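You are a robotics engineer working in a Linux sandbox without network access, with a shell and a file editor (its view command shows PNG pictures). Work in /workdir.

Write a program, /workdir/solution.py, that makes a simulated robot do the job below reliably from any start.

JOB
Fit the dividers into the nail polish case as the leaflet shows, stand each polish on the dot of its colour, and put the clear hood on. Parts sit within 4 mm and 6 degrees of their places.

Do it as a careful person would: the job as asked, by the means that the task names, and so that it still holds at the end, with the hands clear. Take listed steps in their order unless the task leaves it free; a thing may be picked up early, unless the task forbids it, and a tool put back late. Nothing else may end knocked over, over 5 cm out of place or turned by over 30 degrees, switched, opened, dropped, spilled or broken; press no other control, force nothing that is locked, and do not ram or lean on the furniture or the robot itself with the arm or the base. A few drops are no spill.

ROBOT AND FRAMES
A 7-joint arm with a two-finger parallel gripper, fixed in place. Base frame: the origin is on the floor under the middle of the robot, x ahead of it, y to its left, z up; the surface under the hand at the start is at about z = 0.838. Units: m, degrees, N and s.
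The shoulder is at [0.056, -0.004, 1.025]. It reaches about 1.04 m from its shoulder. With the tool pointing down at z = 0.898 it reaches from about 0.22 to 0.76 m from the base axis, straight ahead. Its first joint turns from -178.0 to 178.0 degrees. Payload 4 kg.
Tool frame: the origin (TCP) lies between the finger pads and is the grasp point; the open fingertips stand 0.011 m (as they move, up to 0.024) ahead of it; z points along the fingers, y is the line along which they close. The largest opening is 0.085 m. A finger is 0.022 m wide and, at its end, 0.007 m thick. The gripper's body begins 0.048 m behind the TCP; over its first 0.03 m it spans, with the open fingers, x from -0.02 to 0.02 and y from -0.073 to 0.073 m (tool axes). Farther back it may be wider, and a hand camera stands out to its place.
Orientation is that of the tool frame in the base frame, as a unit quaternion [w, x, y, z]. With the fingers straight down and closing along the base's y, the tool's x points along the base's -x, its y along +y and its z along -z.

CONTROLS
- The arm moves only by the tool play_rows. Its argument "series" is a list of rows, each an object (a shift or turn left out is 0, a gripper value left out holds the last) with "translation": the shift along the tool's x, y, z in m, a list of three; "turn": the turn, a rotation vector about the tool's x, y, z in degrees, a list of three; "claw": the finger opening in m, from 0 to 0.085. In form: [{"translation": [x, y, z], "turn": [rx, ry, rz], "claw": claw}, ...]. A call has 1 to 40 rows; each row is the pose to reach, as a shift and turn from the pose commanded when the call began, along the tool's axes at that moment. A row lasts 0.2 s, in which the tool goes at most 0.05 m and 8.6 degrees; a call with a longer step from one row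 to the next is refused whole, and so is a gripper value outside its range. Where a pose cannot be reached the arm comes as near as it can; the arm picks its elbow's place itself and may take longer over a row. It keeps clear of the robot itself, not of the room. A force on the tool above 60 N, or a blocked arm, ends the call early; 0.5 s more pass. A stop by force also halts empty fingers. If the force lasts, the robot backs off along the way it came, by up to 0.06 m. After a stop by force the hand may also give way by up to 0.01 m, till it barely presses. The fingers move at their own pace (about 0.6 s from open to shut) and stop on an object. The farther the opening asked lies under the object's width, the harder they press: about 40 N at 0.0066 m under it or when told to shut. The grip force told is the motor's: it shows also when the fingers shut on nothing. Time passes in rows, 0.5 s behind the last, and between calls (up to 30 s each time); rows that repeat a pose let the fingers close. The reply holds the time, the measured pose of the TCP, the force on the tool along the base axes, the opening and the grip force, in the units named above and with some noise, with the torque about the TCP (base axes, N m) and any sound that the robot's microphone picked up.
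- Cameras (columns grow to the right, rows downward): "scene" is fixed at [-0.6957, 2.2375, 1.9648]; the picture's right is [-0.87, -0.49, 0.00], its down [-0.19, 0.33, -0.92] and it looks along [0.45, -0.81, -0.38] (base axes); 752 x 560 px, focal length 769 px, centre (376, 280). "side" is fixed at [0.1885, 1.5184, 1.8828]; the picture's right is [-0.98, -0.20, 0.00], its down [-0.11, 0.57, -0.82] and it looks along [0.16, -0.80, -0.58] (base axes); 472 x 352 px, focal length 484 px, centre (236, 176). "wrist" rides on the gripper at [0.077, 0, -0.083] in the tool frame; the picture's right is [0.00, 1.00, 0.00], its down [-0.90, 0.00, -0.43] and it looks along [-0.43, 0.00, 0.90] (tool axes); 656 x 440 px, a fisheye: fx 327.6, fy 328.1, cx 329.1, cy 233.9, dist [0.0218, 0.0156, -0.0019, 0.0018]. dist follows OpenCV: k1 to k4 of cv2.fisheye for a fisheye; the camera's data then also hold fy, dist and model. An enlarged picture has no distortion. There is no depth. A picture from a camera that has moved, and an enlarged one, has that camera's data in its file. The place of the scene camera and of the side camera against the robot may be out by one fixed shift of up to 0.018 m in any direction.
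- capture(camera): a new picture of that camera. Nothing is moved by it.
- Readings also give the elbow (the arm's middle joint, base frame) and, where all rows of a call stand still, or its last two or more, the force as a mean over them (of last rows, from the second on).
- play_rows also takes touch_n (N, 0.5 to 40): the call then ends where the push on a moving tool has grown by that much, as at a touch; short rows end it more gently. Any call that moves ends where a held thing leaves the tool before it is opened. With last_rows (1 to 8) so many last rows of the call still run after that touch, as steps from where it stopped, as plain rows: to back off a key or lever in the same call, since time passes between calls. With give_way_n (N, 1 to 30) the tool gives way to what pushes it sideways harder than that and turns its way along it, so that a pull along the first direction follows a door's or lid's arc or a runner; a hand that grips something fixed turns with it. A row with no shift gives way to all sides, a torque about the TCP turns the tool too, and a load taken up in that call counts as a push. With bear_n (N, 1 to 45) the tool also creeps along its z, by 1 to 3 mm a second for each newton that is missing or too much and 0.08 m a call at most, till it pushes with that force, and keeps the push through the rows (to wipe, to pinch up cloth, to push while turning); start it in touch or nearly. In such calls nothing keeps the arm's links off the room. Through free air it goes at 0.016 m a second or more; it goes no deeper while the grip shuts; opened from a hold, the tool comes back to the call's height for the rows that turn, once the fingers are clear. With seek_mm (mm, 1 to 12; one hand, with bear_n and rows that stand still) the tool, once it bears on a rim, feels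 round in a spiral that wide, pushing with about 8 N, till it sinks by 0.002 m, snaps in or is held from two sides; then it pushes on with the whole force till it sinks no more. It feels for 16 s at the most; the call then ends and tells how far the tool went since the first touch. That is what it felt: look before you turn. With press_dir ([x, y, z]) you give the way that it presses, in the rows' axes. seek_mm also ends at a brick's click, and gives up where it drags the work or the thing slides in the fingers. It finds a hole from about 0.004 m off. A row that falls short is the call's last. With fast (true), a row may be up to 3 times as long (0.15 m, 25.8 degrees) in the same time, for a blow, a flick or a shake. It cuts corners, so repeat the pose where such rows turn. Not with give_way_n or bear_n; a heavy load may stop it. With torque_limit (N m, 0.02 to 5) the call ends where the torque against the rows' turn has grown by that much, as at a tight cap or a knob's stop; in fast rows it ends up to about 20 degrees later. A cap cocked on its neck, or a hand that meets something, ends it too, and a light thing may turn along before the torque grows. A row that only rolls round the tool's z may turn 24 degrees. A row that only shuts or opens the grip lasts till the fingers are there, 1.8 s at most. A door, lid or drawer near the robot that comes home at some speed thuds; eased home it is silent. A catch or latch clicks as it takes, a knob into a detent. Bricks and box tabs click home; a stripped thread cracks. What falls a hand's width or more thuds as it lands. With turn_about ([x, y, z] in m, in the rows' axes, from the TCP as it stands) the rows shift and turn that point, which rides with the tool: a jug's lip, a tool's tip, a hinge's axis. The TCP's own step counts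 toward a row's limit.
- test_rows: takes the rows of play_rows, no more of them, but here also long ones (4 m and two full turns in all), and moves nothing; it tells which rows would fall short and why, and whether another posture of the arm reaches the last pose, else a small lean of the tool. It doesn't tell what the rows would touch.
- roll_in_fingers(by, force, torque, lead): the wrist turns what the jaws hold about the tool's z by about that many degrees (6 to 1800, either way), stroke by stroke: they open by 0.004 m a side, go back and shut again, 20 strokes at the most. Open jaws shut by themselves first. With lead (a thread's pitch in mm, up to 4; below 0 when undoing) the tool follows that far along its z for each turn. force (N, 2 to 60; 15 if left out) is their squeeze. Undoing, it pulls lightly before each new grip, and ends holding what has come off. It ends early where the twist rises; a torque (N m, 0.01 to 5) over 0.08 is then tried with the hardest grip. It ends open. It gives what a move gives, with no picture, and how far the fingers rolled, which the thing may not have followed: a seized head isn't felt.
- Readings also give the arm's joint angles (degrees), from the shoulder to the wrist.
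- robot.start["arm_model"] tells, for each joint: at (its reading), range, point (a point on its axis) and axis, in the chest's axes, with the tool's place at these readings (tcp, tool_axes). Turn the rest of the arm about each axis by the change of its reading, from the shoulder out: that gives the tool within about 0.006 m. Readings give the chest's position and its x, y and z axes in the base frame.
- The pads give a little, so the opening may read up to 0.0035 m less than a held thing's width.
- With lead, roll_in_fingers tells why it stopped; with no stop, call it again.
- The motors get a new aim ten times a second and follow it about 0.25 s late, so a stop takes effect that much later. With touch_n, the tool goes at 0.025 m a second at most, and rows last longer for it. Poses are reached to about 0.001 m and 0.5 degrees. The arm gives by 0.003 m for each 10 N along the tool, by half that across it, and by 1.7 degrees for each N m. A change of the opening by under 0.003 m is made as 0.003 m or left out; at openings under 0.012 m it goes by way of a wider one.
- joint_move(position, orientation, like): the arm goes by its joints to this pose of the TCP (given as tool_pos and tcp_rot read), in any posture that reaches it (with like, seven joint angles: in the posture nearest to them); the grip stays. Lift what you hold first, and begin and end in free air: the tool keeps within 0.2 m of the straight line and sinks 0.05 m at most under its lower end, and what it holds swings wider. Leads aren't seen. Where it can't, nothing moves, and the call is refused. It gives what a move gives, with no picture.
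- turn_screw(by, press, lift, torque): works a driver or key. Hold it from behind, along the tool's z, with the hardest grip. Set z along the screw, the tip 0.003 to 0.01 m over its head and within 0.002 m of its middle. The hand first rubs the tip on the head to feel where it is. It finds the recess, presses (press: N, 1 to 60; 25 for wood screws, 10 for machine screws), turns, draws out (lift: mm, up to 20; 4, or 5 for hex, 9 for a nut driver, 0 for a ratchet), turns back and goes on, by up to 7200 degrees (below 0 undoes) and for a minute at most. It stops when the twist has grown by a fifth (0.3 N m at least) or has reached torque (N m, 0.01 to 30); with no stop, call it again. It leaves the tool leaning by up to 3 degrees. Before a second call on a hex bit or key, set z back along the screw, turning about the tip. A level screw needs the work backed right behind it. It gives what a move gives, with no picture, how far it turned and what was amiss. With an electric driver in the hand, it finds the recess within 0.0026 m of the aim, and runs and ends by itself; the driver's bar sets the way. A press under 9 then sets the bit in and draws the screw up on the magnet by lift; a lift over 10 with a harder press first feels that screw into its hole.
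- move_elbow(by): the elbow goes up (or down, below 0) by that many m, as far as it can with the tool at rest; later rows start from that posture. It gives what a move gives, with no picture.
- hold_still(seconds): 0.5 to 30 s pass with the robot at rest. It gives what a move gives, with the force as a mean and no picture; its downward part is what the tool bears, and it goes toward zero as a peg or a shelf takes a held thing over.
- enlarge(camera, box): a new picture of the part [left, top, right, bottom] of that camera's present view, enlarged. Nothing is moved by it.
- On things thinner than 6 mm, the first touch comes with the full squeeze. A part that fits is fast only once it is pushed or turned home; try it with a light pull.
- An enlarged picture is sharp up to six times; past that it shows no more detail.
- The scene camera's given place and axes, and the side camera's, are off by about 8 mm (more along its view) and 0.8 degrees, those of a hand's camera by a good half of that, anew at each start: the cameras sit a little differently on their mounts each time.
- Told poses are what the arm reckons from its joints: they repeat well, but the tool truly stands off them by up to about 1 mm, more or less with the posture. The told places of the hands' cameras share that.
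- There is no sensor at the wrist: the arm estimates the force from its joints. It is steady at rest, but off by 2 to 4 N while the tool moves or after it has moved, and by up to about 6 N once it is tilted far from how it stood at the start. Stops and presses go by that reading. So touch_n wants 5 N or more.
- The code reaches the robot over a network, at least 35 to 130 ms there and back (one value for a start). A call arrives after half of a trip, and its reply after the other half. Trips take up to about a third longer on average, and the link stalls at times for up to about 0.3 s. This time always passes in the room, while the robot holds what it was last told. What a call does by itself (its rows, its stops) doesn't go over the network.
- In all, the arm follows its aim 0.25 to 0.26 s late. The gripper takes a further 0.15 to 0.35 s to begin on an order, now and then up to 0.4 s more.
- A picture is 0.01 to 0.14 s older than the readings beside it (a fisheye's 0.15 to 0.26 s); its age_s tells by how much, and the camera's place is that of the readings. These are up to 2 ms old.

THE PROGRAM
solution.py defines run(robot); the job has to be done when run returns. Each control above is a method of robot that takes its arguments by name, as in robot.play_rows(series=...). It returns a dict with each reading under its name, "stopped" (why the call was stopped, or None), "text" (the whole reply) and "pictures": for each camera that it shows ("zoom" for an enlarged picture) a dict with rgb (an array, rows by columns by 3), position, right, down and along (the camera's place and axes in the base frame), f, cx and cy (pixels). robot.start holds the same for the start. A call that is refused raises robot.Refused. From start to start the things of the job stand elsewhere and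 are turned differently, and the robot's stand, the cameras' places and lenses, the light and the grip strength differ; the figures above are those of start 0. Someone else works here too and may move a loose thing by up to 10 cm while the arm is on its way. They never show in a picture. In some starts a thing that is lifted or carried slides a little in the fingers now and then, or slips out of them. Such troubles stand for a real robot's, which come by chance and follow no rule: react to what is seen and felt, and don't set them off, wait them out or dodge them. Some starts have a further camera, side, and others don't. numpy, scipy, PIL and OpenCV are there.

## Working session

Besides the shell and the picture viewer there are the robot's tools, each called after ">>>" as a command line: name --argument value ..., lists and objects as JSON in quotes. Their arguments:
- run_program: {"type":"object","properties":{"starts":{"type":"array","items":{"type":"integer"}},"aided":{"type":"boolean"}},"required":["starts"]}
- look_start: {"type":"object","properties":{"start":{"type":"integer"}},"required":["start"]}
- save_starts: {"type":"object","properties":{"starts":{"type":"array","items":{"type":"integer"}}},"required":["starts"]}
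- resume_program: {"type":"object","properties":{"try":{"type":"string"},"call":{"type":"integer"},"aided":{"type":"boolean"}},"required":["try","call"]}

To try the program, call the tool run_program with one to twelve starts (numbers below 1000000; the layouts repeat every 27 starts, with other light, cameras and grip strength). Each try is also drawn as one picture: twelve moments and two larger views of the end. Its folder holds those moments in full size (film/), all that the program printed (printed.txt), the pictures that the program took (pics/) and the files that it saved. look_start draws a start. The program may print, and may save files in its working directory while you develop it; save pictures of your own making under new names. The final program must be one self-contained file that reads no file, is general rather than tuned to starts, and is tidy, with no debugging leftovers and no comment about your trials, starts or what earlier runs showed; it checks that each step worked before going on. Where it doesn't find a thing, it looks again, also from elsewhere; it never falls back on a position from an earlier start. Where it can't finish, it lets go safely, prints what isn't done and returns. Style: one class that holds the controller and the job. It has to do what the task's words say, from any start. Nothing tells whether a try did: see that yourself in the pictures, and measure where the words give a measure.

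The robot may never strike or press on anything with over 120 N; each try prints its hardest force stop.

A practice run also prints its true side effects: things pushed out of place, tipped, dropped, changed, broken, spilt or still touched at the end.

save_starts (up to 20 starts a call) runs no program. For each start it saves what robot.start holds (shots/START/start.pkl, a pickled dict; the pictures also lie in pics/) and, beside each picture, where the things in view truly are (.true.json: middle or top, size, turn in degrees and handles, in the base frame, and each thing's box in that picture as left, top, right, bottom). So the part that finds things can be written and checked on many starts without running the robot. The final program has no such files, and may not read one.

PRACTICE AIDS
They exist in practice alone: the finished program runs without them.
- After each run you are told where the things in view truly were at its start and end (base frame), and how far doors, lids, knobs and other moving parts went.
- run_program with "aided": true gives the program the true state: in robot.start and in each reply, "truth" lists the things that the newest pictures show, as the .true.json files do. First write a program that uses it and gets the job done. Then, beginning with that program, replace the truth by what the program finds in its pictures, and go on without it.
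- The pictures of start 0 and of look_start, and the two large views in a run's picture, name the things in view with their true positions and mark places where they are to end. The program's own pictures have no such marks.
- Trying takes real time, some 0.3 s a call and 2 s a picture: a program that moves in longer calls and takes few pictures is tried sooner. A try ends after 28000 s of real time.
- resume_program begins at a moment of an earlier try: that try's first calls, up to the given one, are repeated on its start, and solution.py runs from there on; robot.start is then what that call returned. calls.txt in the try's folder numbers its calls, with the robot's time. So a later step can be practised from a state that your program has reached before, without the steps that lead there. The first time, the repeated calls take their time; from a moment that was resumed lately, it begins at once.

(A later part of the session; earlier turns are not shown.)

```bash
cd /workdir && cat src/b_fit.py && cat t122.py t123.py t117.py t115.py t109.py
```

```text
# ------------------------------------------------------------------ outlines
# An outline gives, for a camera at `eye` in the thing's own axes, points on the thing's edges,
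# the tangent at each (half the stretch that the point stands for) and the way out of the thing.

def line(start, end, out, spacing=0.008):
    start, end = np.array(start, float), np.array(end, float)
    count = max(1, round(np.linalg.norm(end - start) / spacing))
    points = start + (np.arange(count)[:, None] + 0.5) / count * (end - start)
    return np.hstack([points, np.tile((end - start) / count * 0.45, (count, 1)), np.tile(out, (count, 1))])


def ring(centre, radius, count):
    out = np.array([heading(a) for a in np.arange(count) * 2 * np.pi / count])
    return np.hstack([centre + radius * out, np.cross(UP, out) * radius * 1.6 / count, out])


def frame_lines(half, z, inset=0.004, sign=1):
    (a, b), (c, d) = half, half - inset
    return np.vstack([line([-c, s * b, z], [c, s * b, z], [0, s * sign, 0]) for s in (-1, 1)]
                     + [line([s * a, -d, z], [s * a, d, z], [s * sign, 0, 0]) for s in (-1, 1)])


def box_edges(low, high, eye, creases=True, spacing=0.008):
    """The edges of a box that the eye sees: its silhouette and, if asked, those inside it."""
    found = []
    for k in range(3):
        i, j = (k + 1) % 3, (k + 2) % 3
        for si, sj in ((-1, -1), (-1, 1), (1, -1), (1, 1)):
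            start, out = np.array(low, float), np.zeros(3)
            start[i], start[j] = (low, high)[si > 0][i], (low, high)[sj > 0][j]
            out[i], out[j] = si, sj
            faces = int(si * (eye[i] - start[i]) > 0) + int(sj * (eye[j] - start[j]) > 0)
            if faces == 1 or (faces == 2 and creases):
                end = start.copy()
                end[k] = high[k]
                found.append(line(start, end, out, spacing))
    return np.vstack(found)


def behind(points, eye, z):
    """Where the lines from the eye to the points cross the height z."""
    return points[:, :2] + (eye[:2] - points[:, :2]) * (z - points[:, 2:3]) / (eye[2] - points[:, 2:3])


def dots_outline(eye, colours=DOTS):
    edges = np.vstack([ring(level(PITCH * DOTS[colour], 0.0), DOT, 16) for colour in colours])
    return edges[np.all(abs(behind(edges[:, :3], eye, WALL)) < RIM - 0.008, axis=1)]


def case_outline(eye):
    base = box_edges(level(-BASE, -0.012), level(BASE, 0.0), eye, creases=False)
    base = base[np.any(abs(behind(base[:, :3], eye, WALL)) > RIM + 0.002, axis=1)]
    return np.vstack([frame_lines(RIM, WALL), frame_lines(RIM - PLATE, WALL, sign=-1), base])


def divider_outline(eye, kind):
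    half, slot = LENGTH[kind] / 2, SLOT[kind]
    edges = box_edges([-half, -PLATE / 2, 0.0], [half, PLATE / 2, WALL], eye, spacing=0.005)
    open_side = WALL if kind == 'grey' else 0.0
    edges = edges[(abs(abs(edges[:, 0]) - slot) > 0.0045) | (abs(edges[:, 2] - open_side) > 1e-4)]
    near = np.sign(eye[1]) * PLATE / 2
    cuts = [line([x, near, WALL / 2], [x, near, open_side], [-side, 0, 0], 0.006)
            for side in (-1, 1) for x in (side * 0.0026 - slot, side * 0.0026 + slot)]
    if kind == 'grey':
        cuts += [line([x, -PLATE / 2, WALL], [x, PLATE / 2, WALL], [-side, 0, 0])
                 for side in (-1, 1) for x in (side * 0.0028 - slot, side * 0.0028 + slot)]
    return np.vstack([edges] + cuts)


def divider_ends(eye, kind):
    """The short edges, with their bevels, that an eye in the divider's own plane sees."""
    half, low = LENGTH[kind] / 2, WALL - BEVEL
    marks = [(half + BEVEL, BEVEL), (half + BEVEL, low), (-half, WALL)]
    if kind == 'grey':
        marks += [(slot + x, z) for slot in (-SLOT[kind], SLOT[kind])
                  for x, z in ((0.0036, WALL), (-0.0026, low), (-0.0036, WALL))]
    else:
        marks.append((half, WALL))
    return np.array([[np.sign(eye[0]) * x, 0, z, 0, 0.0013, 0, np.sign(eye[0] * x), 0, 0] for x, z in marks])


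def hood_outline(eye):
    return box_edges(level(-HOOD, 0.0), HOOD, eye, creases=False, spacing=0.012)


def turned_outline(eye, profile, spacing=0.006):
    """The silhouette of a convex turned part, given as rows of height and radius."""
    ray = unit(profile[:, 0].mean() * UP - eye)
    side = unit(np.cross(UP, ray) + [1e-9, 0.0, 0.0])
    ahead = np.cross(ray, side)
    angles = (np.arange(16) + 0.5) * np.pi / 8
    out = np.cos(angles)[:, None] * side + np.sin(angles)[:, None] * ahead
    rim = profile[np.argmax(out[:, 2:] * profile[:, 0] + np.hypot(out[:, :1], out[:, 1:2]) * profile[:, 1], 1)]
    parts = [np.hstack([rim[:, :1] * UP + rim[:, 1:] * unit(out * [1, 1, 0]), np.cross(ray, out) * 0.0012, out])]
    first, last = profile[profile[:, 1] > 0.9 * profile[:, 1].max()][[0, -1], 0]
    for height in np.arange(first + 0.003, last - 0.002, spacing / max(ahead[2], 0.2)):
        radius = np.interp(height, *profile.T)
        parts += [np.hstack([height * UP + s * radius * side, ahead * 0.002, s * side])[None] for s in (-1, 1)]
    return np.vstack(parts)


def covered(points, eye, profile, margin):
    """Whether the eye sees the points within a turned part's silhouette."""
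    rays = unit(points - eye)
    heights = np.linspace(profile[0, 0], profile[-1, 0], 12)
    climbs = np.where(abs(rays[:, 2:]) < 1e-6, 1e-6, rays[:, 2:])
    crossings = eye + rays[:, None] * ((heights - eye[2]) / climbs)[..., None]
    return np.any(np.hypot(crossings[..., 0], crossings[..., 1]) < np.interp(heights, *profile.T) + margin, 1)


def polish_outline(eye):
    body, cap = turned_outline(eye, BODY), turned_outline(eye, CAP)
    return np.vstack([body[~covered(body[:, :3], eye, CAP, 0.002)], cap[~covered(cap[:, :3], eye, BODY, 0.002)]])


def collar_outline(eye):
    """The two edges of the gold ring under a bottle's cap, on the side that faces the eye."""
    edges = np.vstack([ring(height * UP, 0.0084, 24) for height in (0.037, 0.040)])
    facing = edges[:, 6:] @ unit(eye - 0.038 * UP) > 0.7 * np.hypot(*unit(eye - 0.038 * UP)[:2])
    edges[:, 6:] = np.sign(edges[:, 2:3] - 0.038) * UP
    return edges[facing & (unit(eye - 0.038 * UP)[2] > -0.5)]


def knob_outline(eye):
    return turned_outline(eye, np.array([[KNOB_TOP - 0.018, KNOB], [KNOB_TOP - 0.002, KNOB], [KNOB_TOP, KNOB - 0.002]]))


# ------------------------------------------------------------------ fitting

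def eye_of(view, frame):
    return (view.place - frame[:3, 3]) @ frame[:3, :3]


def edge_probe(view, frame, outline):
    """The outline's points that the view shows, with their pixels, tangents and outward normals."""
    edges = outline(eye_of(view, frame))
    pixels, ahead, outside = project(view, carry(frame, np.stack(
        [edges[:, :3], edges[:, :3] + edges[:, 3:6], edges[:, :3] + 0.001 * edges[:, 6:]])))
    tangents = ahead - pixels
    normals = unit(tangents[:, ::-1] * [1, -1])
    normals *= np.where(np.sum(normals * (outside - pixels), 1) < 0, -1, 1)[:, None]
    seen = (sample(view.clear, pixels) > 0.99) & (np.linalg.norm(tangents, axis=1) > 0.7)
    return edges[seen, :3], pixels[seen], tangents[seen], normals[seen]


def edge_strength(view, name, pixels, tangents, normals, span):
    """How strong an edge crosses each normal, pixel by pixel from -span to span."""
    steps = np.arange(-span - 1, span + 2)
    spots = (pixels[:, None, None] + steps[:, None, None] * normals[:, None, None]
             + np.linspace(-1, 1, 5)[:, None] * tangents[:, None, None])
    values = sample(layer(view, name), spots).mean(2)
    drop = values[:, :-2] - values[:, 2:]
    strength = np.linalg.norm(drop, axis=2) if drop.ndim == 3 else np.maximum(drop, 0)
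    return strength * (sample(view.clear, spots[:, :, 2]) > 0.99)[:, 1:-1]


def nearest_edges(strength, expected, window):
    """The offset and strength of the best edge near each expected offset."""
    span, rows = strength.shape[1] // 2, np.arange(len(strength))
    offsets = np.arange(-span, span + 1)
    crest = np.zeros_like(strength)
    crest[:, 1:-1] = strength[:, 1:-1] * (strength[:, 1:-1] >= np.maximum(strength[:, :-2], strength[:, 2:]))
    near = np.exp(-0.5 * ((offsets - expected[:, None]) / np.reshape(window, (-1, 1))) ** 2)
    k = np.clip(np.argmax(np.sqrt(crest) * near, 1), 1, 2 * span - 1)
    before, top, after = strength[rows, k - 1], crest[rows, k], strength[rows, k + 1]
    return k - span + np.clip(0.5 * (before - after) / np.minimum(before - 2 * top + after, -1e-6), -1, 1), top


def fit(views, frame, cues, spread, pivot=None, rounds=3):
    """Fit a thing's pose to its edges. cues: (outline, layer, weight); spread: the doubt about the
    pose, three shifts in mm and three turns in degrees, in its own axes or the pivot's. Gives the
    pose and, from 0 to 1, how well its edges are borne out."""
    offset_of_pivot = np.eye(4) if pivot is None else np.linalg.inv(frame) @ pivot

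    def changed(by):
        return nudged(frame @ offset_of_pivot, by) @ np.linalg.inv(offset_of_pivot)

    spread = np.array(spread, float) * np.repeat([1e-3, np.pi / 180], 3)
    random, total, support = np.random.default_rng(0), np.zeros(6), 0.0
    for stage in range(rounds):
        reach = 0.3 ** stage
        rows = []
        for view in views:
            for outline, name, weight in cues:
                points, pixels, tangents, normals = edge_probe(view, frame, outline)
                if not len(points):
                    continue
                moved = np.stack([carry(changed(1e-4 * way), points) for way in np.eye(6)])
                slope = np.sum((project(view, moved) - pixels) * normals, 2).T * spread * 1e4
                scale = view.fx * 1e-3 / np.linalg.norm(carry(frame, points) - view.place, axis=1)
                rows.append((view, name, pixels, tangents, normals, slope, scale, np.full(len(points), weight)))
        if not rows:
            return frame, 0.0
        slope, scale, weight = (np.concatenate([row[k] for row in rows]) for k in (5, 6, 7))
        span = int(np.clip(2.5 * reach * np.linalg.norm(slope, axis=1).max(), 8, 120))
        strength = np.vstack([edge_strength(*row[:5], span) for row in rows])
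        typical = max(np.median(strength.max(1)), 0.04)
        merit = (strength / (strength + typical) * weight[:, None]).astype(np.float32)

        change, index = np.zeros(6), np.arange(len(slope))
        for width in reach * np.array([1.0, 0.5, 0.25, 0.1])[stage:]:
            smooth = ndimage.gaussian_filter1d(merit, max(0.7, 0.15 * width * np.median(np.linalg.norm(slope, axis=1))))
            trials = change + width * random.standard_normal((1200, 6)) * random.uniform(0, 1.3, (1200, 1))
            at = np.clip(np.round(trials @ slope.T).astype(int) + span, 0, 2 * span)
            change = trials[np.argmax(smooth[index, at].sum(1) / weight.sum() - 0.004 * ((total + trials) ** 2).sum(1))]

        window = np.maximum(1.2, 0.5 * scale)
        for _ in range(4):
            offset, top = nearest_edges(strength, slope @ change, window)
            sure = top / (top + 0.5 * typical)
            trust = weight * sure / (1 + ((offset - slope @ change) / (0.6 * window)) ** 2) ** 2 / window ** 2
            change = np.linalg.solve(slope.T * trust @ slope + np.eye(6), slope.T @ (trust * offset) - total)
        borne = ramp(abs(offset - slope @ change), 1.6 * window, 0.8 * window) * ramp(top, 0.02, 0.08)
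        support = float(np.sum(weight * borne) / (weight.sum() + 5))
        frame, total = changed(change * spread), total + change
    return frame, support


def contrast(views, frame, outline, name, depth=0.003):
    """How much more of a layer lies just inside the outline than just outside it."""
    inside, outside, count = 0.0, 0.0, 8.0
    for view in views:
        edges = outline(eye_of(view, frame))
        pixels = project(view, carry(frame, edges[:, :3] + np.reshape([-depth, depth], (2, 1, 1)) * unit(edges[:, 6:])))
        seen = sample(view.clear, pixels).min(0)
        values = sample(layer(view, name), pixels) * seen
        inside, outside, count = inside + values[0].sum(), outside + values[1].sum(), count + seen.sum()
    return float((inside - outside) / count)


def balance_by_floor(views, case):
    """The colour balance for a camera in which the counter burns out, from the case's dark floor."""
    points = carry(case, corners(*zip(-PITCH / 2, PITCH / 2), (0.0,)))
    return FLOOR_COLOUR / np.median([sample(blur(view.rgb, 4), project(view, points)) for view in views], (0, 1))


def calibrate(views, case, mount):
    """Fit the camera's error on its mount, and the case's pose, to the dots in several views."""
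    state = np.concatenate([mount, case[:3, 3], [azimuth(case[:3, 0])]])
    for window in (6.0, 3.0, 1.5):
        marks = []
        for view in views:
            aim(view, state[:6])
            guess = find_case([view], case[:3, 3], 0.05)[0][1] if window > 5 else flat_pose(*state[6:])
            seen, support = fit([view], guess, [(dots_outline, 'light', 1.0)],
                                np.array([1, 1, 1, 0.15, 0.15, 0.4]) * window, rounds=2)
            points, pixels, tangents, normals = edge_probe(view, seen, dots_outline)
            if support > 0.5:
                strength = edge_strength(view, 'light', pixels, tangents, normals, 6)
                offset, _ = nearest_edges(strength, np.zeros(len(pixels)), 1.5)
                marks.append((view, points, pixels + offset[:, None] * normals, normals))

        def misfit(trial):
            errors = [trial[:3] / 0.004, trial[3:6] / 0.007, [(trial[8] - FLOOR) / 0.00005]]
            for mark_view, mark_points, mark_pixels, mark_normals in marks:
                aim(mark_view, trial[:6])
                expected = project(mark_view, carry(flat_pose(*trial[6:]), mark_points))
                error = np.sum((expected - mark_pixels) * mark_normals, 1)
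                errors.append(error / (1 + (error / (2 * window)) ** 2) ** 0.25)
            return np.concatenate(errors)

        if len(marks) < 4:
            return None
        result = least_squares(misfit, state, x_scale=1e-3)
        state = result.x
    return (state[:6], flat_pose(*state[6:])) if np.median(abs(result.fun)) < 1.0 else None
from dev import *
J=plain('039_start229'); v=J.view(223,.085); case,s=fit([v],flat_pose(.486,-.012,.85,np.radians(7.3)),cues_of('case'),[1.5,1.5,.01,.01,.01,1]); print(fmt(case),s)
for n in (233,237,302,305,312,319,327):
    v=J.view(n,.004); print(n,fmt(v.tool),joints_for(v.tool).round())
    f=v.tool@np.linalg.inv(grasp_at((WALL-.008)*UP,PLATE,.014,hand_axes(0,0),0).tool)
    g,s=find_held(v,'brown',f,.004); print('   ',round(s,2),change_text(f,g))
from dev import *
from t104 import opened
J=plain('039_start229'); ims=[]
for n in (233,237,302,312,327):
    v=J.view(n,.004); o=opened(v)
    f=v.tool@np.linalg.inv(grasp_at((WALL-.008)*UP,PLATE,.014,hand_axes(0,0),0).tool)
    g,s=find_held(v,'brown',f,.004)
    im=cv2.convertScaleAbs(np.sqrt(big(v,2)*255.)); ol=lambda e:divider_ends(e,'brown')
    draw(im,opened(v,.03),nudged(f,[0,.004,0,0,0,0]),ol,(0,255,0),2); draw(im,opened(v,.03),nudged(g,[0,-.004,0,0,0,0]),ol,(0,0,255),2)
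    c=int(project(v,v.tool[:3,3])[0]*2); ims.append(im[:,c-90:c+90]); ims.append(cv2.resize(g8(layer(v,'brown')),None,fx=2,fy=2)[:,c-30:c+30])
    if n in(233,312):
      for h in (f,g):
        for outline,name,_ in edge_on_cues('brown')[1:]:
            _,px,t,nn=edge_probe(o,h,outline); s=edge_strength(o,name,px,t,nn,14)
            for p,r in zip(px,s): print(n,name,p[1].round(),*(r*100).round().astype(int))
cv2.imwrite('v/m.png',np.hstack(ims))
from t115 import *
old_ends=sol.divider_ends
def ends_b(eye,kind):
    e=old_ends(eye,kind); return np.delete(e,2,0) if kind=='grey' else e
def slid3(view, kind, frame, pivot, pen=.12, mf=0, sat=.05, lat=0):
    sides, *ends = edge_on_cues(kind)
    frame, _ = fit([view], frame, [sides], [0.01, 0.3, 0.01, 0.2, 0.01, 0.3], pivot)
    x, z, swing = GRID
    merit = -pen * np.log1p((x / .0008) ** 2 + (z / 0.003) ** 2 + (swing / 0.02) ** 2)
    places, turns = carry(pivot, np.column_stack([x, 0 * x, z])), Rotation.from_rotvec(np.outer(swing, pivot[:3, 1]))
    for outline, name, _ in ends:
        for point, tangent, out in outline(eye_of(view, frame)).reshape(-1, 3, 1, 3):
            pixel, ahead, outside = project(view, carry(frame, np.stack([point, point + tangent, point + 0.001 * out])))
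            normal = unit(outside - pixel)
            strength = edge_strength(view, name, pixel, ahead - pixel, normal, 120)[0]
            if mf: strength=ndimage.maximum_filter1d(strength,mf)
            pixels = project(view, places + turns.apply(carry(frame, point[0]) - pivot[:3, 3]))
            borne = np.interp((pixels - pixel) @ normal[0], np.arange(-120, 121), strength / (strength + sat))
            merit += np.where(sample(view.clear, pixels) > 0.99, borne, 0.4)
    if lat and kind=='grey':
        across=cv2.dilate(np.linalg.norm(cv2.Sobel(layer(view,'edges'),-1,1,0),axis=-1)/4,np.ones((1,5)))
        for point in carry(frame,corners((np.sign(eye_of(view,frame)[0])*(LENGTH[kind]/2+.001),),(-.002,.002),(.008,))):
            s=sample(across,project(view, places + turns.apply(point - pivot[:3, 3]))); merit+=lat*s/(s+.08)
    k = np.argmax(merit)
    return nudged(pivot, [x[k], 0, z[k], 0, swing[k], 0]) @ np.linalg.inv(pivot) @ frame
VAR={'0':(old_ends,{}),'1':(ends_b,{}),'2':(ends_b,dict(lat=.5)),'3':(ends_b,dict(mf=3)),'4':(ends_b,dict(lat=.5,mf=3))}
P=[(0,0,0),(0,4,0),(0,3,3.5),(0,8,-3)]
for name in sys.argv[1:]:
    sol.divider_ends,kw=VAR[name]; rg=np.random.default_rng(0); t0=time.time()
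    def go(v,kind,f): 
        p=piv(v); return fit([v],slid3(v,kind,f,p,**kw),edge_on_cues(kind),[0.4, 0.3, 1, 0.2, 0.5, 0.3],p)
    for nm,DD in (('old',D1),('new',D2)):
        S=np.zeros(len(P),int); N=0; hard=[]
        for d in DD:
            if d['kind']!='grey': continue
            v=opened(vw(d)); f=d['f']
            if d['run'][-3:]=='217' and d['k'] in (72,75): f=nudged(v.tool@np.linalg.inv(grasp_at((WALL-.008)*UP,PLATE,.014,hand_axes(0,0),0).tool),[-.0002,.0002,-.001,0,0,0])
            elif not good(d):
                g,s=go(v,d['kind'],f); e=(carry(g,MIDDLE)-d['t']['centre'])@g[:3,:3]*1e3
                hard.append(abs(e[0])<1.6 and abs(e[2])<2.6 and abs(tilt_of(g)-d['t']['tilt'])<2); continue
            for rep in range(1+(nm=='new')):
              N+=1
              for i,(x,z,a) in enumerate(P):
                pv=pose(.024*UP,np.eye(3)); prior=nudged(f@pv,[x/1e3,0,z/1e3,0,np.radians(a),0]+rg.standard_normal(6)*[.0005,0,.0005,0,.005,0])@np.linalg.inv(pv)
                g,s=go(v,d['kind'],prior); c=change_between(f,g)
                S[i]+=abs(c[0])<.001 and abs(c[2])<.0025 and abs(c[4])<np.radians(1.5)
        print(name,nm,N,S,''.join('+' if h else '-' for h in hard),round(time.time()-t0),flush=True)
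from dev import *
from t104 import opened,vw,D as D1
D2=pickle.load(open('v/inhand2.pk','rb'))
def good(d):
    e=(carry(d['f'],MIDDLE)-d['t']['centre'])@d['f'][:3,:3]*1e3
    return abs(e[2])<2 and abs(e[0])<1.5 and d['t']['tilt']<=1 and tilt_of(d['f'])<1.2
def slid2(view, kind, frame, pivot, pen=.12, mf=0, sat=.05, xs=.0008):
    sides, *ends = edge_on_cues(kind)
    frame, _ = fit([view], frame, [sides], [0.01, 0.3, 0.01, 0.2, 0.01, 0.3], pivot)
    x, z, swing = GRID
    merit = -pen * np.log1p((x / xs) ** 2 + (z / 0.003) ** 2 + (swing / 0.02) ** 2)
    places, turns = carry(pivot, np.column_stack([x, 0 * x, z])), Rotation.from_rotvec(np.outer(swing, pivot[:3, 1]))
    for outline, name, _ in ends:
        for point, tangent, out in outline(eye_of(view, frame)).reshape(-1, 3, 1, 3):
            pixel, ahead, outside = project(view, carry(frame, np.stack([point, point + tangent, point + 0.001 * out])))
            normal = unit(outside - pixel)
            strength = edge_strength(view, name, pixel, ahead - pixel, normal, 120)[0]
            if mf: strength=ndimage.maximum_filter1d(strength,mf)
            pixels = project(view, places + turns.apply(carry(frame, point[0]) - pivot[:3, 3]))
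            borne = np.interp((pixels - pixel) @ normal[0], np.arange(-120, 121), strength / (strength + sat))
            merit += np.where(sample(view.clear, pixels) > 0.99, borne, 0.4)
    k = np.argmax(merit)
    return nudged(pivot, [x[k], 0, z[k], 0, swing[k], 0]) @ np.linalg.inv(pivot) @ frame
GRID=corners(np.arange(-28, 29) * 0.00025, np.arange(-36, 21) * 0.0005, np.radians(np.arange(-28, 29) * 0.5)).T
def piv(v):
    across=v.tool[:3,1]; ahead=unit(np.cross(across,UP))
    return pose(carry(v.tool,(reach_of_tips(PLATE)-.01)*UP),np.column_stack([ahead,across,np.cross(ahead,across)]))
if __name__=='__main__':
    d=[d for d in D2 if d['run'][-3:]=='217' and d['k']==72][0]; v=opened(vw(d))
    f=v.tool@np.linalg.inv(grasp_at((WALL-.008)*UP,PLATE,.014,hand_axes(0,0),0).tool)
    for c in ([-.2,.2,-1,0,.1,0],[7.3,.2,4.6,0,-3.8,0]):
        g=nudged(f,np.array(c)*np.repeat([1e-3,np.pi/180],3)); print(c)
        for outline,name,_ in edge_on_cues('grey')[1:]:
            _,px,t,n=edge_probe(v,g,outline); s=edge_strength(v,name,px,t,n,6)
            for p,r in zip(px,s): print('  ',name,p.round(),(r*100).round().astype(int))
from t105 import *
for d in D:
    v=vw(d); f=d['f']; t0=time.time(); g,s=find_held(v,d['kind'],f,.004); c=change_between(f,g)
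    e0=(carry(f,MIDDLE)-d['t']['centre'])@g[:3,:3]*1e3; e=(carry(g,MIDDLE)-d['t']['centre'])@g[:3,:3]*1e3
    if not(abs(e[0])<1.6 and abs(e[2])<2.6 and abs(tilt_of(g)-d['t']['tilt'])<2):
        print(d['run'],d['k'],d['kind'],d['s'],round(s,2),'old',e0.round(1),round(tilt_of(f),1),'new',e.round(1),round(tilt_of(g),1),'true',d['t']['tilt'],round(time.time()-t0,1))
J=plain('036_start207'); H=np.linalg.inv(J.view(193,.004).tool)@shifted(J.case@seat_of('grey 2'),.075*UP)
for n in (193,197,204,256,336):
    v=J.view(n,.004); g,s=find_held(v,'grey',v.tool@H,.004); print(n,round(s,2),change_text(v.tool@H,g))
```

```bash
cd /workdir && cat src/f_robot.py | sed -n 1,360p
```

```text
# ------------------------------------------------------------------ the controller and the job

STEPS = ['grey 1', 'grey 2', 'brown 1', 'brown 2', *DOTS, 'hood']
EYE_HEIGHT = 1.27
# Where the camera goes for a survey: along the row, and away from the robot.
SURVEY = [[(x, -0.13) for x in np.linspace(-0.42, 0.42, 7)], [(x, 0.07) for x in np.linspace(0.42, -0.42, 7)]]
# Views of the case that tell the camera's error: the hand's yaw and lean, the distance, the place in the picture.
CHECKS = [(0, 20, 0.44, 15, -28), (0, 20, 0.44, 15, 28), (-90, 0, 0.25, 12, 18), (-90, 10, 0.28, 18, -8),
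          (0, 15, 0.28, 18, -22), (0, 15, 0.26, 14, 22), (90, 10, 0.28, 18, 8), (90, 0, 0.25, 12, -18)]
# Shifts in mm along a part's axes, and turns in degrees, that are tried when a part doesn't go in.
FEELERS = [(0, 0, 0), (-1.2, 0, 0), (1.2, 0, 0), (0, 1.4, 0), (0, -1.4, 0),
           (0, 0, 1.2), (0, 0, -1.2), (-2.4, 0, 0), (2.4, 0, 0)]


class Fitter:
    """Drives the robot through the job. A step that fails raises RuntimeError."""

    def __init__(self, robot):
        self.robot = robot
        self.lens = robot.start['pictures']['wrist']
        self.mount, self.balance = np.zeros(6), np.full(3, 1 / 170)
        self.things, self.seated, self.lost_at, self.held = {}, {}, {}, None
        self.row = self.room = self.way_out = None
        self.take(robot.start)
        self.aimed = self.tool

    # -------------------------------------------------------------- moving

    def take(self, reply):
        w, x, y, z = reply['tcp_rot']
        self.tool = pose(reply['tool_pos'], Rotation.from_quat([x, y, z, w]).as_matrix())
        self.opening, self.joints = reply['grip_width'], np.array(reply['joint angles'])
        self.last = reply  #D
        return reply.get('stopped')

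    def play(self, poses, claw=None, **options):
        """Go through the poses; gives why the arm stopped early, if it did."""
        while poses:
            rows = []
            for target in poses[:40]:
                change = np.linalg.inv(self.aimed) @ target
                turn = np.degrees(turn_of(change[:3, :3]))
                rows.append({'translation': change[:3, 3].tolist(), 'turn': turn.tolist()})
                if claw is not None:
                    rows[-1]['claw'] = float(np.clip(claw, 0.0, OPEN))
                if np.linalg.norm(turn) > 150:
                    break
            stop = self.take(self.robot.play_rows(series=rows, **options))
            if self.held and self.opening < self.held.width - 0.0035:
                name, self.held, self.aimed = self.held.name, None, self.tool
                self.lost_at[name] = self.tool[:3, 3]
                note('LOST', name, self.tool, stop)  #D
                raise RuntimeError(f'the {name} part slipped out of the fingers')
            miss = change_between(target, self.tool)
            near = np.linalg.norm(miss[:3]) < 0.006 and np.linalg.norm(miss[3:]) < np.radians(3)
            self.aimed = nudged(target, 0.25 * miss) if near and not stop else self.tool
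            note('   play', len(rows), (target[:3, 3] * 1e3).round(1), 'err', ((self.tool[:3, 3] - target[:3, 3]) * 1e3).round(1), np.degrees(np.linalg.norm(miss[3:])).round(1), 'F', self.last['contact_force'], 'w', self.opening, self.last['grip_force'], 'q', self.joints.round().astype(int), stop or '', self.last.get('sound', ''))  #D
            if stop or not near:
                return stop or 'the arm fell short'
            poses = poses[len(rows):]
        return None

    def move(self, poses, claw=None, **options):
        stop = self.play(poses + poses[-1:], claw, **options)
        if stop:
            raise RuntimeError(stop)

    def glide(self, target, step=0.02, claw=None, **options):
        self.move(straight(self.aimed, target, step), claw, **options)

    def set_fingers(self, opening):
        self.play([self.aimed] * 3, opening)

    def try_travel(self, target, claw=None):
        """Go to a pose through free space; tells whether there was a way."""
        if np.linalg.norm(change_between(self.aimed, target) * [1, 1, 1, 0.15, 0.15, 0.15]) < 0.015:
            self.glide(target, 0.01, claw)
            return True
        balls = hand_balls(np.clip(claw or 0.0, self.opening, OPEN))
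        if self.held:
            carried = thing_balls(self.held.name)
            balls = np.vstack([balls, np.column_stack([carry(self.held.frame, carried[:, :3]), carried[:, 3]])])
        ease, path = plan_route(self.room, self.things, self.aimed, target, balls)
        note('  route', ease, len(path))  #D
        if ease > 0.1:
            self.move(path, claw)
        return ease > 0.1

    def travel(self, target, claw=None):
        if not self.try_travel(target, claw):
            raise RuntimeError('there is no clear way')

    def straighten(self):
        """In free air, bring the elbow back over the wrist, where the plans expect it."""
        if abs(self.joints[2]) > 35:
            x, y, z, w = Rotation.from_matrix(self.tool[:3, :3]).as_quat()
            try:
                self.take(self.robot.joint_move(position=self.tool[:3, 3].tolist(), orientation=[w, x, y, z],
                                                like=joints_for(self.tool).tolist()))
            except self.robot.Refused:
                self.take(self.robot.move_elbow(by=0.3))
                note('   refused')  #D
            note('   straighten', self.joints.round())  #D
            self.aimed = self.tool

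    def rise_over(self, place):
        """Bring the camera to a place high over the counter, if the arm reaches it."""
        leaning = [eye_pose(level(place, EYE_HEIGHT), 0, lean) for lean in range(20, 55, 5)]
        tools = [tool for tool in leaning if slack(tool) > 8]
        if not tools:
            return False
        try:
            arrived = self.try_travel(tools[0], None if self.held else OPEN)
        except RuntimeError as trouble:
            note('rise_over', trouble)  #D
            if 'body' not in str(trouble) and 'fell short' not in str(trouble):
                raise
            arrived = False
        if self.tool[2, 3] > 1.1:
            self.straighten()
        return arrived

    # -------------------------------------------------------------- seeing

    def look(self):
        reply = self.robot.capture(camera='wrist')
        return read_view(reply['pictures']['wrist'], self.mount, self.balance, self.opening)

    def zoom(self, points):
        eye, lens = nudged(self.tool @ pose(CAMERA, CAMERA_AXES), self.mount), self.lens
        pixels = project(Record(place=eye[:3, 3], axes=eye[:3, :3], fx=lens['f'], fy=lens['fy'], cx=lens['cx'],
                                cy=lens['cy'], dist=np.array(lens['dist'])), points)
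        size = np.array(lens['rgb'].shape[1::-1])
        low = np.clip(pixels.min(0) - 6, 0, size - 60)
        high = np.clip(pixels.max(0) + 6, low + 60, size)
        reply = self.robot.enlarge(camera='wrist', box=[int(v) for v in (*low, *high)])
        return read_view(reply['pictures']['zoom'], self.mount, self.balance, self.opening)

    def look_for_case(self, place, reach):
        """Look down from a place and set the colours by the pale counter.
        Gives the case's score and pose, and the picture."""
        if not self.rise_over(place):
            return 0.0, None, None
        picture = self.robot.capture(camera='wrist')['pictures']['wrist']
        self.balance = 1 / np.median(picture['rgb'][picture['rgb'].min(-1) > 90], 0)
        view = read_view(picture, self.mount, self.balance, self.opening)
        return *find_case([view], place + 0.1 * unit(place - SHOULDER), reach)[0], picture

    def find_work(self):
        """Find the case, and learn from it how the camera sits on the hand."""
        angles = np.linspace(0, -azimuth(self.tool[:3, 3]), 20)
        self.move([flat_pose(0, 0, 0, angle) @ self.aimed for angle in angles], OPEN)
        self.glide(pose(level(self.tool[:3, 3], EYE_HEIGHT - 0.09), self.tool[:3, :3]), 0.04)
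        self.glide(nudged(self.aimed, [0, 0, 0, 0, 0, np.radians(self.joints[6])]))
        for angle in np.radians([0, 45, -45, 90, -90]):
            score, case, _ = self.look_for_case(SHOULDER + 0.42 * heading(angle), 0.35)
            note('case', np.degrees(angle), score, case)  #D
            if score > 0.5:
                break
        else:
            raise RuntimeError('the case is not in sight')
        score, case, overview = self.look_for_case(case[:3, 3] - 0.1 * unit(level(case[:3, 3] - SHOULDER, 0)), 0.15)
        if score < 0.5:
            raise RuntimeError('the case is not where it was seen')
        views = []
        for yaw, lean, distance, up, side in CHECKS:
            axes = hand_axes(azimuth(case[:3, 3] - SHOULDER) + np.radians(yaw), np.radians(lean))
            ray = axes @ Rotation.from_euler('yx', [up, side], degrees=True).apply(CAMERA_AXES[:, 2])
            tool = pose(case[:3, 3] - distance * ray - axes @ CAMERA, axes)
            if slack(tool) > 3:
                self.move(swung(self.aimed, tool))
                views.append(self.zoom(carry(case, bounds('case'))))
        self.glide(shifted(self.aimed, 0.14 * UP), 0.04)
        found = calibrate(views, case, self.mount)
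        if found is None:
            raise RuntimeError('the views of the case disagree')
        self.mount, self.things['case'] = found
        if self.balance.min() < 1 / 235:
            self.balance = balance_by_floor(views, found[1])
        self.row = find_row([read_view(overview, self.mount, self.balance, OPEN)], found[1])
        note('mount', (self.mount[:3] * 1e3).round(2), np.degrees(self.mount[3:]).round(2), found[1], 'row', self.row)  #D

    def inspect(self, spot, reach):
        """Enlarged views of a spot from several sides."""
        x, y, _ = carry(np.linalg.inv(self.row), spot)
        eyes = np.clip([[x - 0.11, y - 0.1, 0], [x + 0.11, y - 0.1, 0], [x, y + 0.03, 0]],
                       [-0.5, -0.14, 0], [0.5, 0.07, 0])
        box = level(spot, FLOOR) + corners((-reach, reach), (-reach, reach), (0, 0.05))
        return [self.zoom(box) for eye in carry(self.row, eyes) if self.rise_over(eye)]

    def on_counter(self, frame):
        x, y, _ = carry(np.linalg.inv(self.row), frame[:3, 3])
        return abs(x) < 0.62 and -0.36 < y < 0.3

    def find_bottle(self, views, colour, least=0.22):
        found = find_polish(views, colour, self.row[:3, 3], 0.6, self.things)
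        for score, frame in [item for item in found if self.on_counter(item[1])][:6]:
            note('candidate', colour, score, frame)  #D
            if score > 0.05 and (score < 0.3 or colour == 'white'):
                spot = carry(frame, 0.03 * UP)
                close = self.inspect(spot, 0.06)
                score, frame = polish_at(close, colour, carry(frame, MIDDLE), COUNTER + 0.004) if close else (0.0, None)
                note('  inspected', score, frame)  #D
            if score > least:
                self.things[colour] = settled(colour, frame)
                return

    def find_near(self, name, spot, reach=0.09):
        """Look closely for a part that may lie any way round near a spot; tells whether it is there."""
        close = self.inspect(spot, 0.1)
        score, frame = find_fallen(close, kind_of(name), spot, reach, self.things) if close else (0.0, None)
        note('near', name, spot.round(3), score, frame)  #D
        if score < 0.26:
            return False
        self.things[name] = settled(kind_of(name), frame)
        self.count_if_seated(name)
        return True

    def count_if_seated(self, name):
        """Put a part on the list if it is in its place. A brown divider goes right down only the right way up."""
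        frame, seat = self.things[name], self.things['case'] @ seat_of(name)
        tilt = abs(wrap(tilt_of(frame), 180 if kind_of(name) == 'brown' else 360))
        if np.linalg.norm(carry(seat, MIDDLE) - carry(frame, MIDDLE)) < 0.0035 and tilt < 2.5:
            self.things[name], self.seated[name] = seat, seat_of(name)

    def seek(self, name, spot):
        """Find a part anew that has left its known place for somewhere near the spot."""
        del self.things[name]
        if name == 'hood' or not self.find_near(name, spot):
            raise RuntimeError(f'the {name} part is not where it should be')

    def find_stray(self, views, name):
        """Look for a part that is not where such parts rest: wherever the views hint at it,
        where it left the fingers, in the case and in the rack."""
        found = [find_fallen(near, kind_of(name), centre, 0.2, self.things, 10)
                 for centre in carry(self.row, corners((-0.3, 0.0, 0.3), (-0.06,), (0.0,)))
                 if (near := nearest_views(views, centre, 5))]
        note('stray', name, [(round(float(score), 2), frame[:3, 3].round(3)) for score, frame in found])  #D
        score, frame = ranked(found)[0]
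        spots = [carry(frame, MIDDLE) if score > 0.08 else None, self.lost_at.get(name),
                 self.things['case'][:3, 3], carry(self.row, np.array([0.17, 0.0, 0.0]))]
        for spot in spots:
            if spot is not None and self.find_near(name, spot):
                return

    def find_spare_dividers(self, views, kind):
        """Find the dividers of a kind that stand ready. One that doesn't is left the earlier turn."""
        def in_rack(frame):
            return self.room is None or any(np.linalg.norm((frame - slot)[:2, 3]) < 0.005
                                            for slot in self.room.fixed.values())

        missing = [name for name in (f'{kind} 2', f'{kind} 1') if name not in self.things]
        if missing:
            centre = carry(self.row, np.array([0.22, 0.0, 0.0]))
            found = [(score, frame) for score, frame in find_dividers(views, kind, centre, 0.25, 8)
                     if all(distance_to(name, place, frame[:3, 3] + 0.02 * UP) > 0.01
                            for name, place in self.things.items())]
            note(kind, [round(float(score), 2) for score, _ in found])  #D
            frames = [frame for score, frame in found if score > (0.3 if in_rack(frame) else 0.6)][:len(missing)]
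            frames.sort(key=lambda frame: -np.linalg.norm((frame - self.row)[:3, 3]))
            for name, frame in zip(missing, frames):
                if self.room is None or not self.find_near(name, carry(frame, MIDDLE), 0.02):
                    self.things[name] = frame

    def still_stands(self, views, name):
        """Whether a spare divider is seen upright where it was."""
        frame = self.things[name]
        if kind_of(name) not in LENGTH or has_fallen(name, frame):
            return False
        near = nearest_views(views, frame[:3, 3], 3)
        seen, support = fit(near, frame, cues_of(kind_of(name)), [4, 3, 0.5, 2, 0.1, 2])
        return support > 0.55 and np.linalg.norm(change_between(frame, seen)[:3]) < 0.003

    def search_hood(self, views):
        """Find the hood. Unless the views show it plainly where it was left, look closely: it may lean on something."""
        self.seated.pop('hood', None)
        known = self.things.pop('hood', None)
        for score, frame in find_hood(views, self.row[:3, 3], 0.55)[:3]:
            note('hood', score, frame)  #D
            undisturbed = self.room is None or known is not None and np.linalg.norm((known - frame)[:3, 3]) < 0.005
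            if score < 0.26 or not undisturbed:
                close = self.inspect(frame[:3, 3], 0.12)
                score, frame = find_leaning_hood(close, frame) if close else (0.0, None)
                note('  leaning hood', score, frame)  #D
                if score < 0.42:
                    continue
            self.things['hood'] = frame
            return
        raise RuntimeError('the hood is not in sight')

    def case_is_covered(self):
        points = carry(self.things['hood'], thing_balls('hood')[:, :3])
        return np.all(abs(carry(np.linalg.inv(self.things['case']), points)[:, :2]) < RIM - PLATE, 1).any()

    def survey(self):
        """Look over the counter: where each part is, and which space is free."""
        views = []
        for eyes in SURVEY:
            views += [self.look() for x, y in eyes if self.rise_over(carry(self.row, np.array([x, y, 0.0])))]
            if self.room is None:
                self.row = find_row(views, self.things['case'])
        mark_ground(views, self.row)
        self.search_hood(views)
        if self.case_is_covered():
            with suppress(RuntimeError):
                self.search_case()
        elif self.room is not None:
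            self.search_case()
            self.review()
        self.things = {name: frame for name, frame in self.things.items()
                       if name in ('case', 'hood', *self.seated) or self.still_stands(views, name)}
        for kind in LENGTH:
            self.find_spare_dividers(views, kind)
        for colour in DOTS:
            if colour not in self.things:
                self.find_bottle(views, colour)
        for name in [name for name in STEPS[:-1] if name not in self.things][:4]:
            self.find_stray(views, name)
        for colour in ('white', 'orange'):
            if colour not in self.things:
                self.find_bottle(views, colour, 0.14)
        if self.room is None:
            self.room = new_room(self.row)
            self.room.fixed = {f'rack {name}': self.things[name] for name in STEPS[:4] if name in self.things}
        self.room.fixed = {name: frame for name, frame in self.room.fixed.items() if kind_of(name) == 'rack'}
        carve(self.room, views, self.things)
        dump('room.pk', (self.room, self.things, self.row, self.mount, self.balance, Rec.n))  #D

    def measure(self, views, name):
        """The pose of a resting part, if the views show it about where it should be."""
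        kind, frame = kind_of(name), self.things[name]
        fitted, support = fit(views, frame, cues_of(kind), doubt_about(name, frame))
        colour = likeness(views, fitted, name) if name in DOTS else 1.0
        note('again', name, support, colour, change_text(frame, fitted), fitted)  #D
        pale = name == 'white' and distance_to('case', self.things['case'], carry(frame, MIDDLE)) < 0.025
        least = 0.32 if kind not in LENGTH or has_fallen(name, frame) else 0.42 if name in self.seated else 0.55
        return fitted if support > least and colour > (0.05 if pale else 0.22) else None

    def find_again(self, name):
        """Measure a resting part from where the hand is now."""
        fitted = self.measure([self.zoom(carry(self.things[name], bounds(name, 0.012)))], name)
        if fitted is None:
            raise RuntimeError(f'the {name} part is not where it should be')
        self.things[name] = fitted
        return fitted

    def set_case(self, frame):
        self.things['case'] = frame
        self.things.update({name: frame @ seat for name, seat in self.seated.items()})

    def uncovered(self, view):
        if self.held is None or self.held.name == 'hood':
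            return view
        return hidden(view, {self.held.name: self.tool @ self.held.frame})

    def hand_is_upright(self):
        return tilt_of(self.tool) > 145
```

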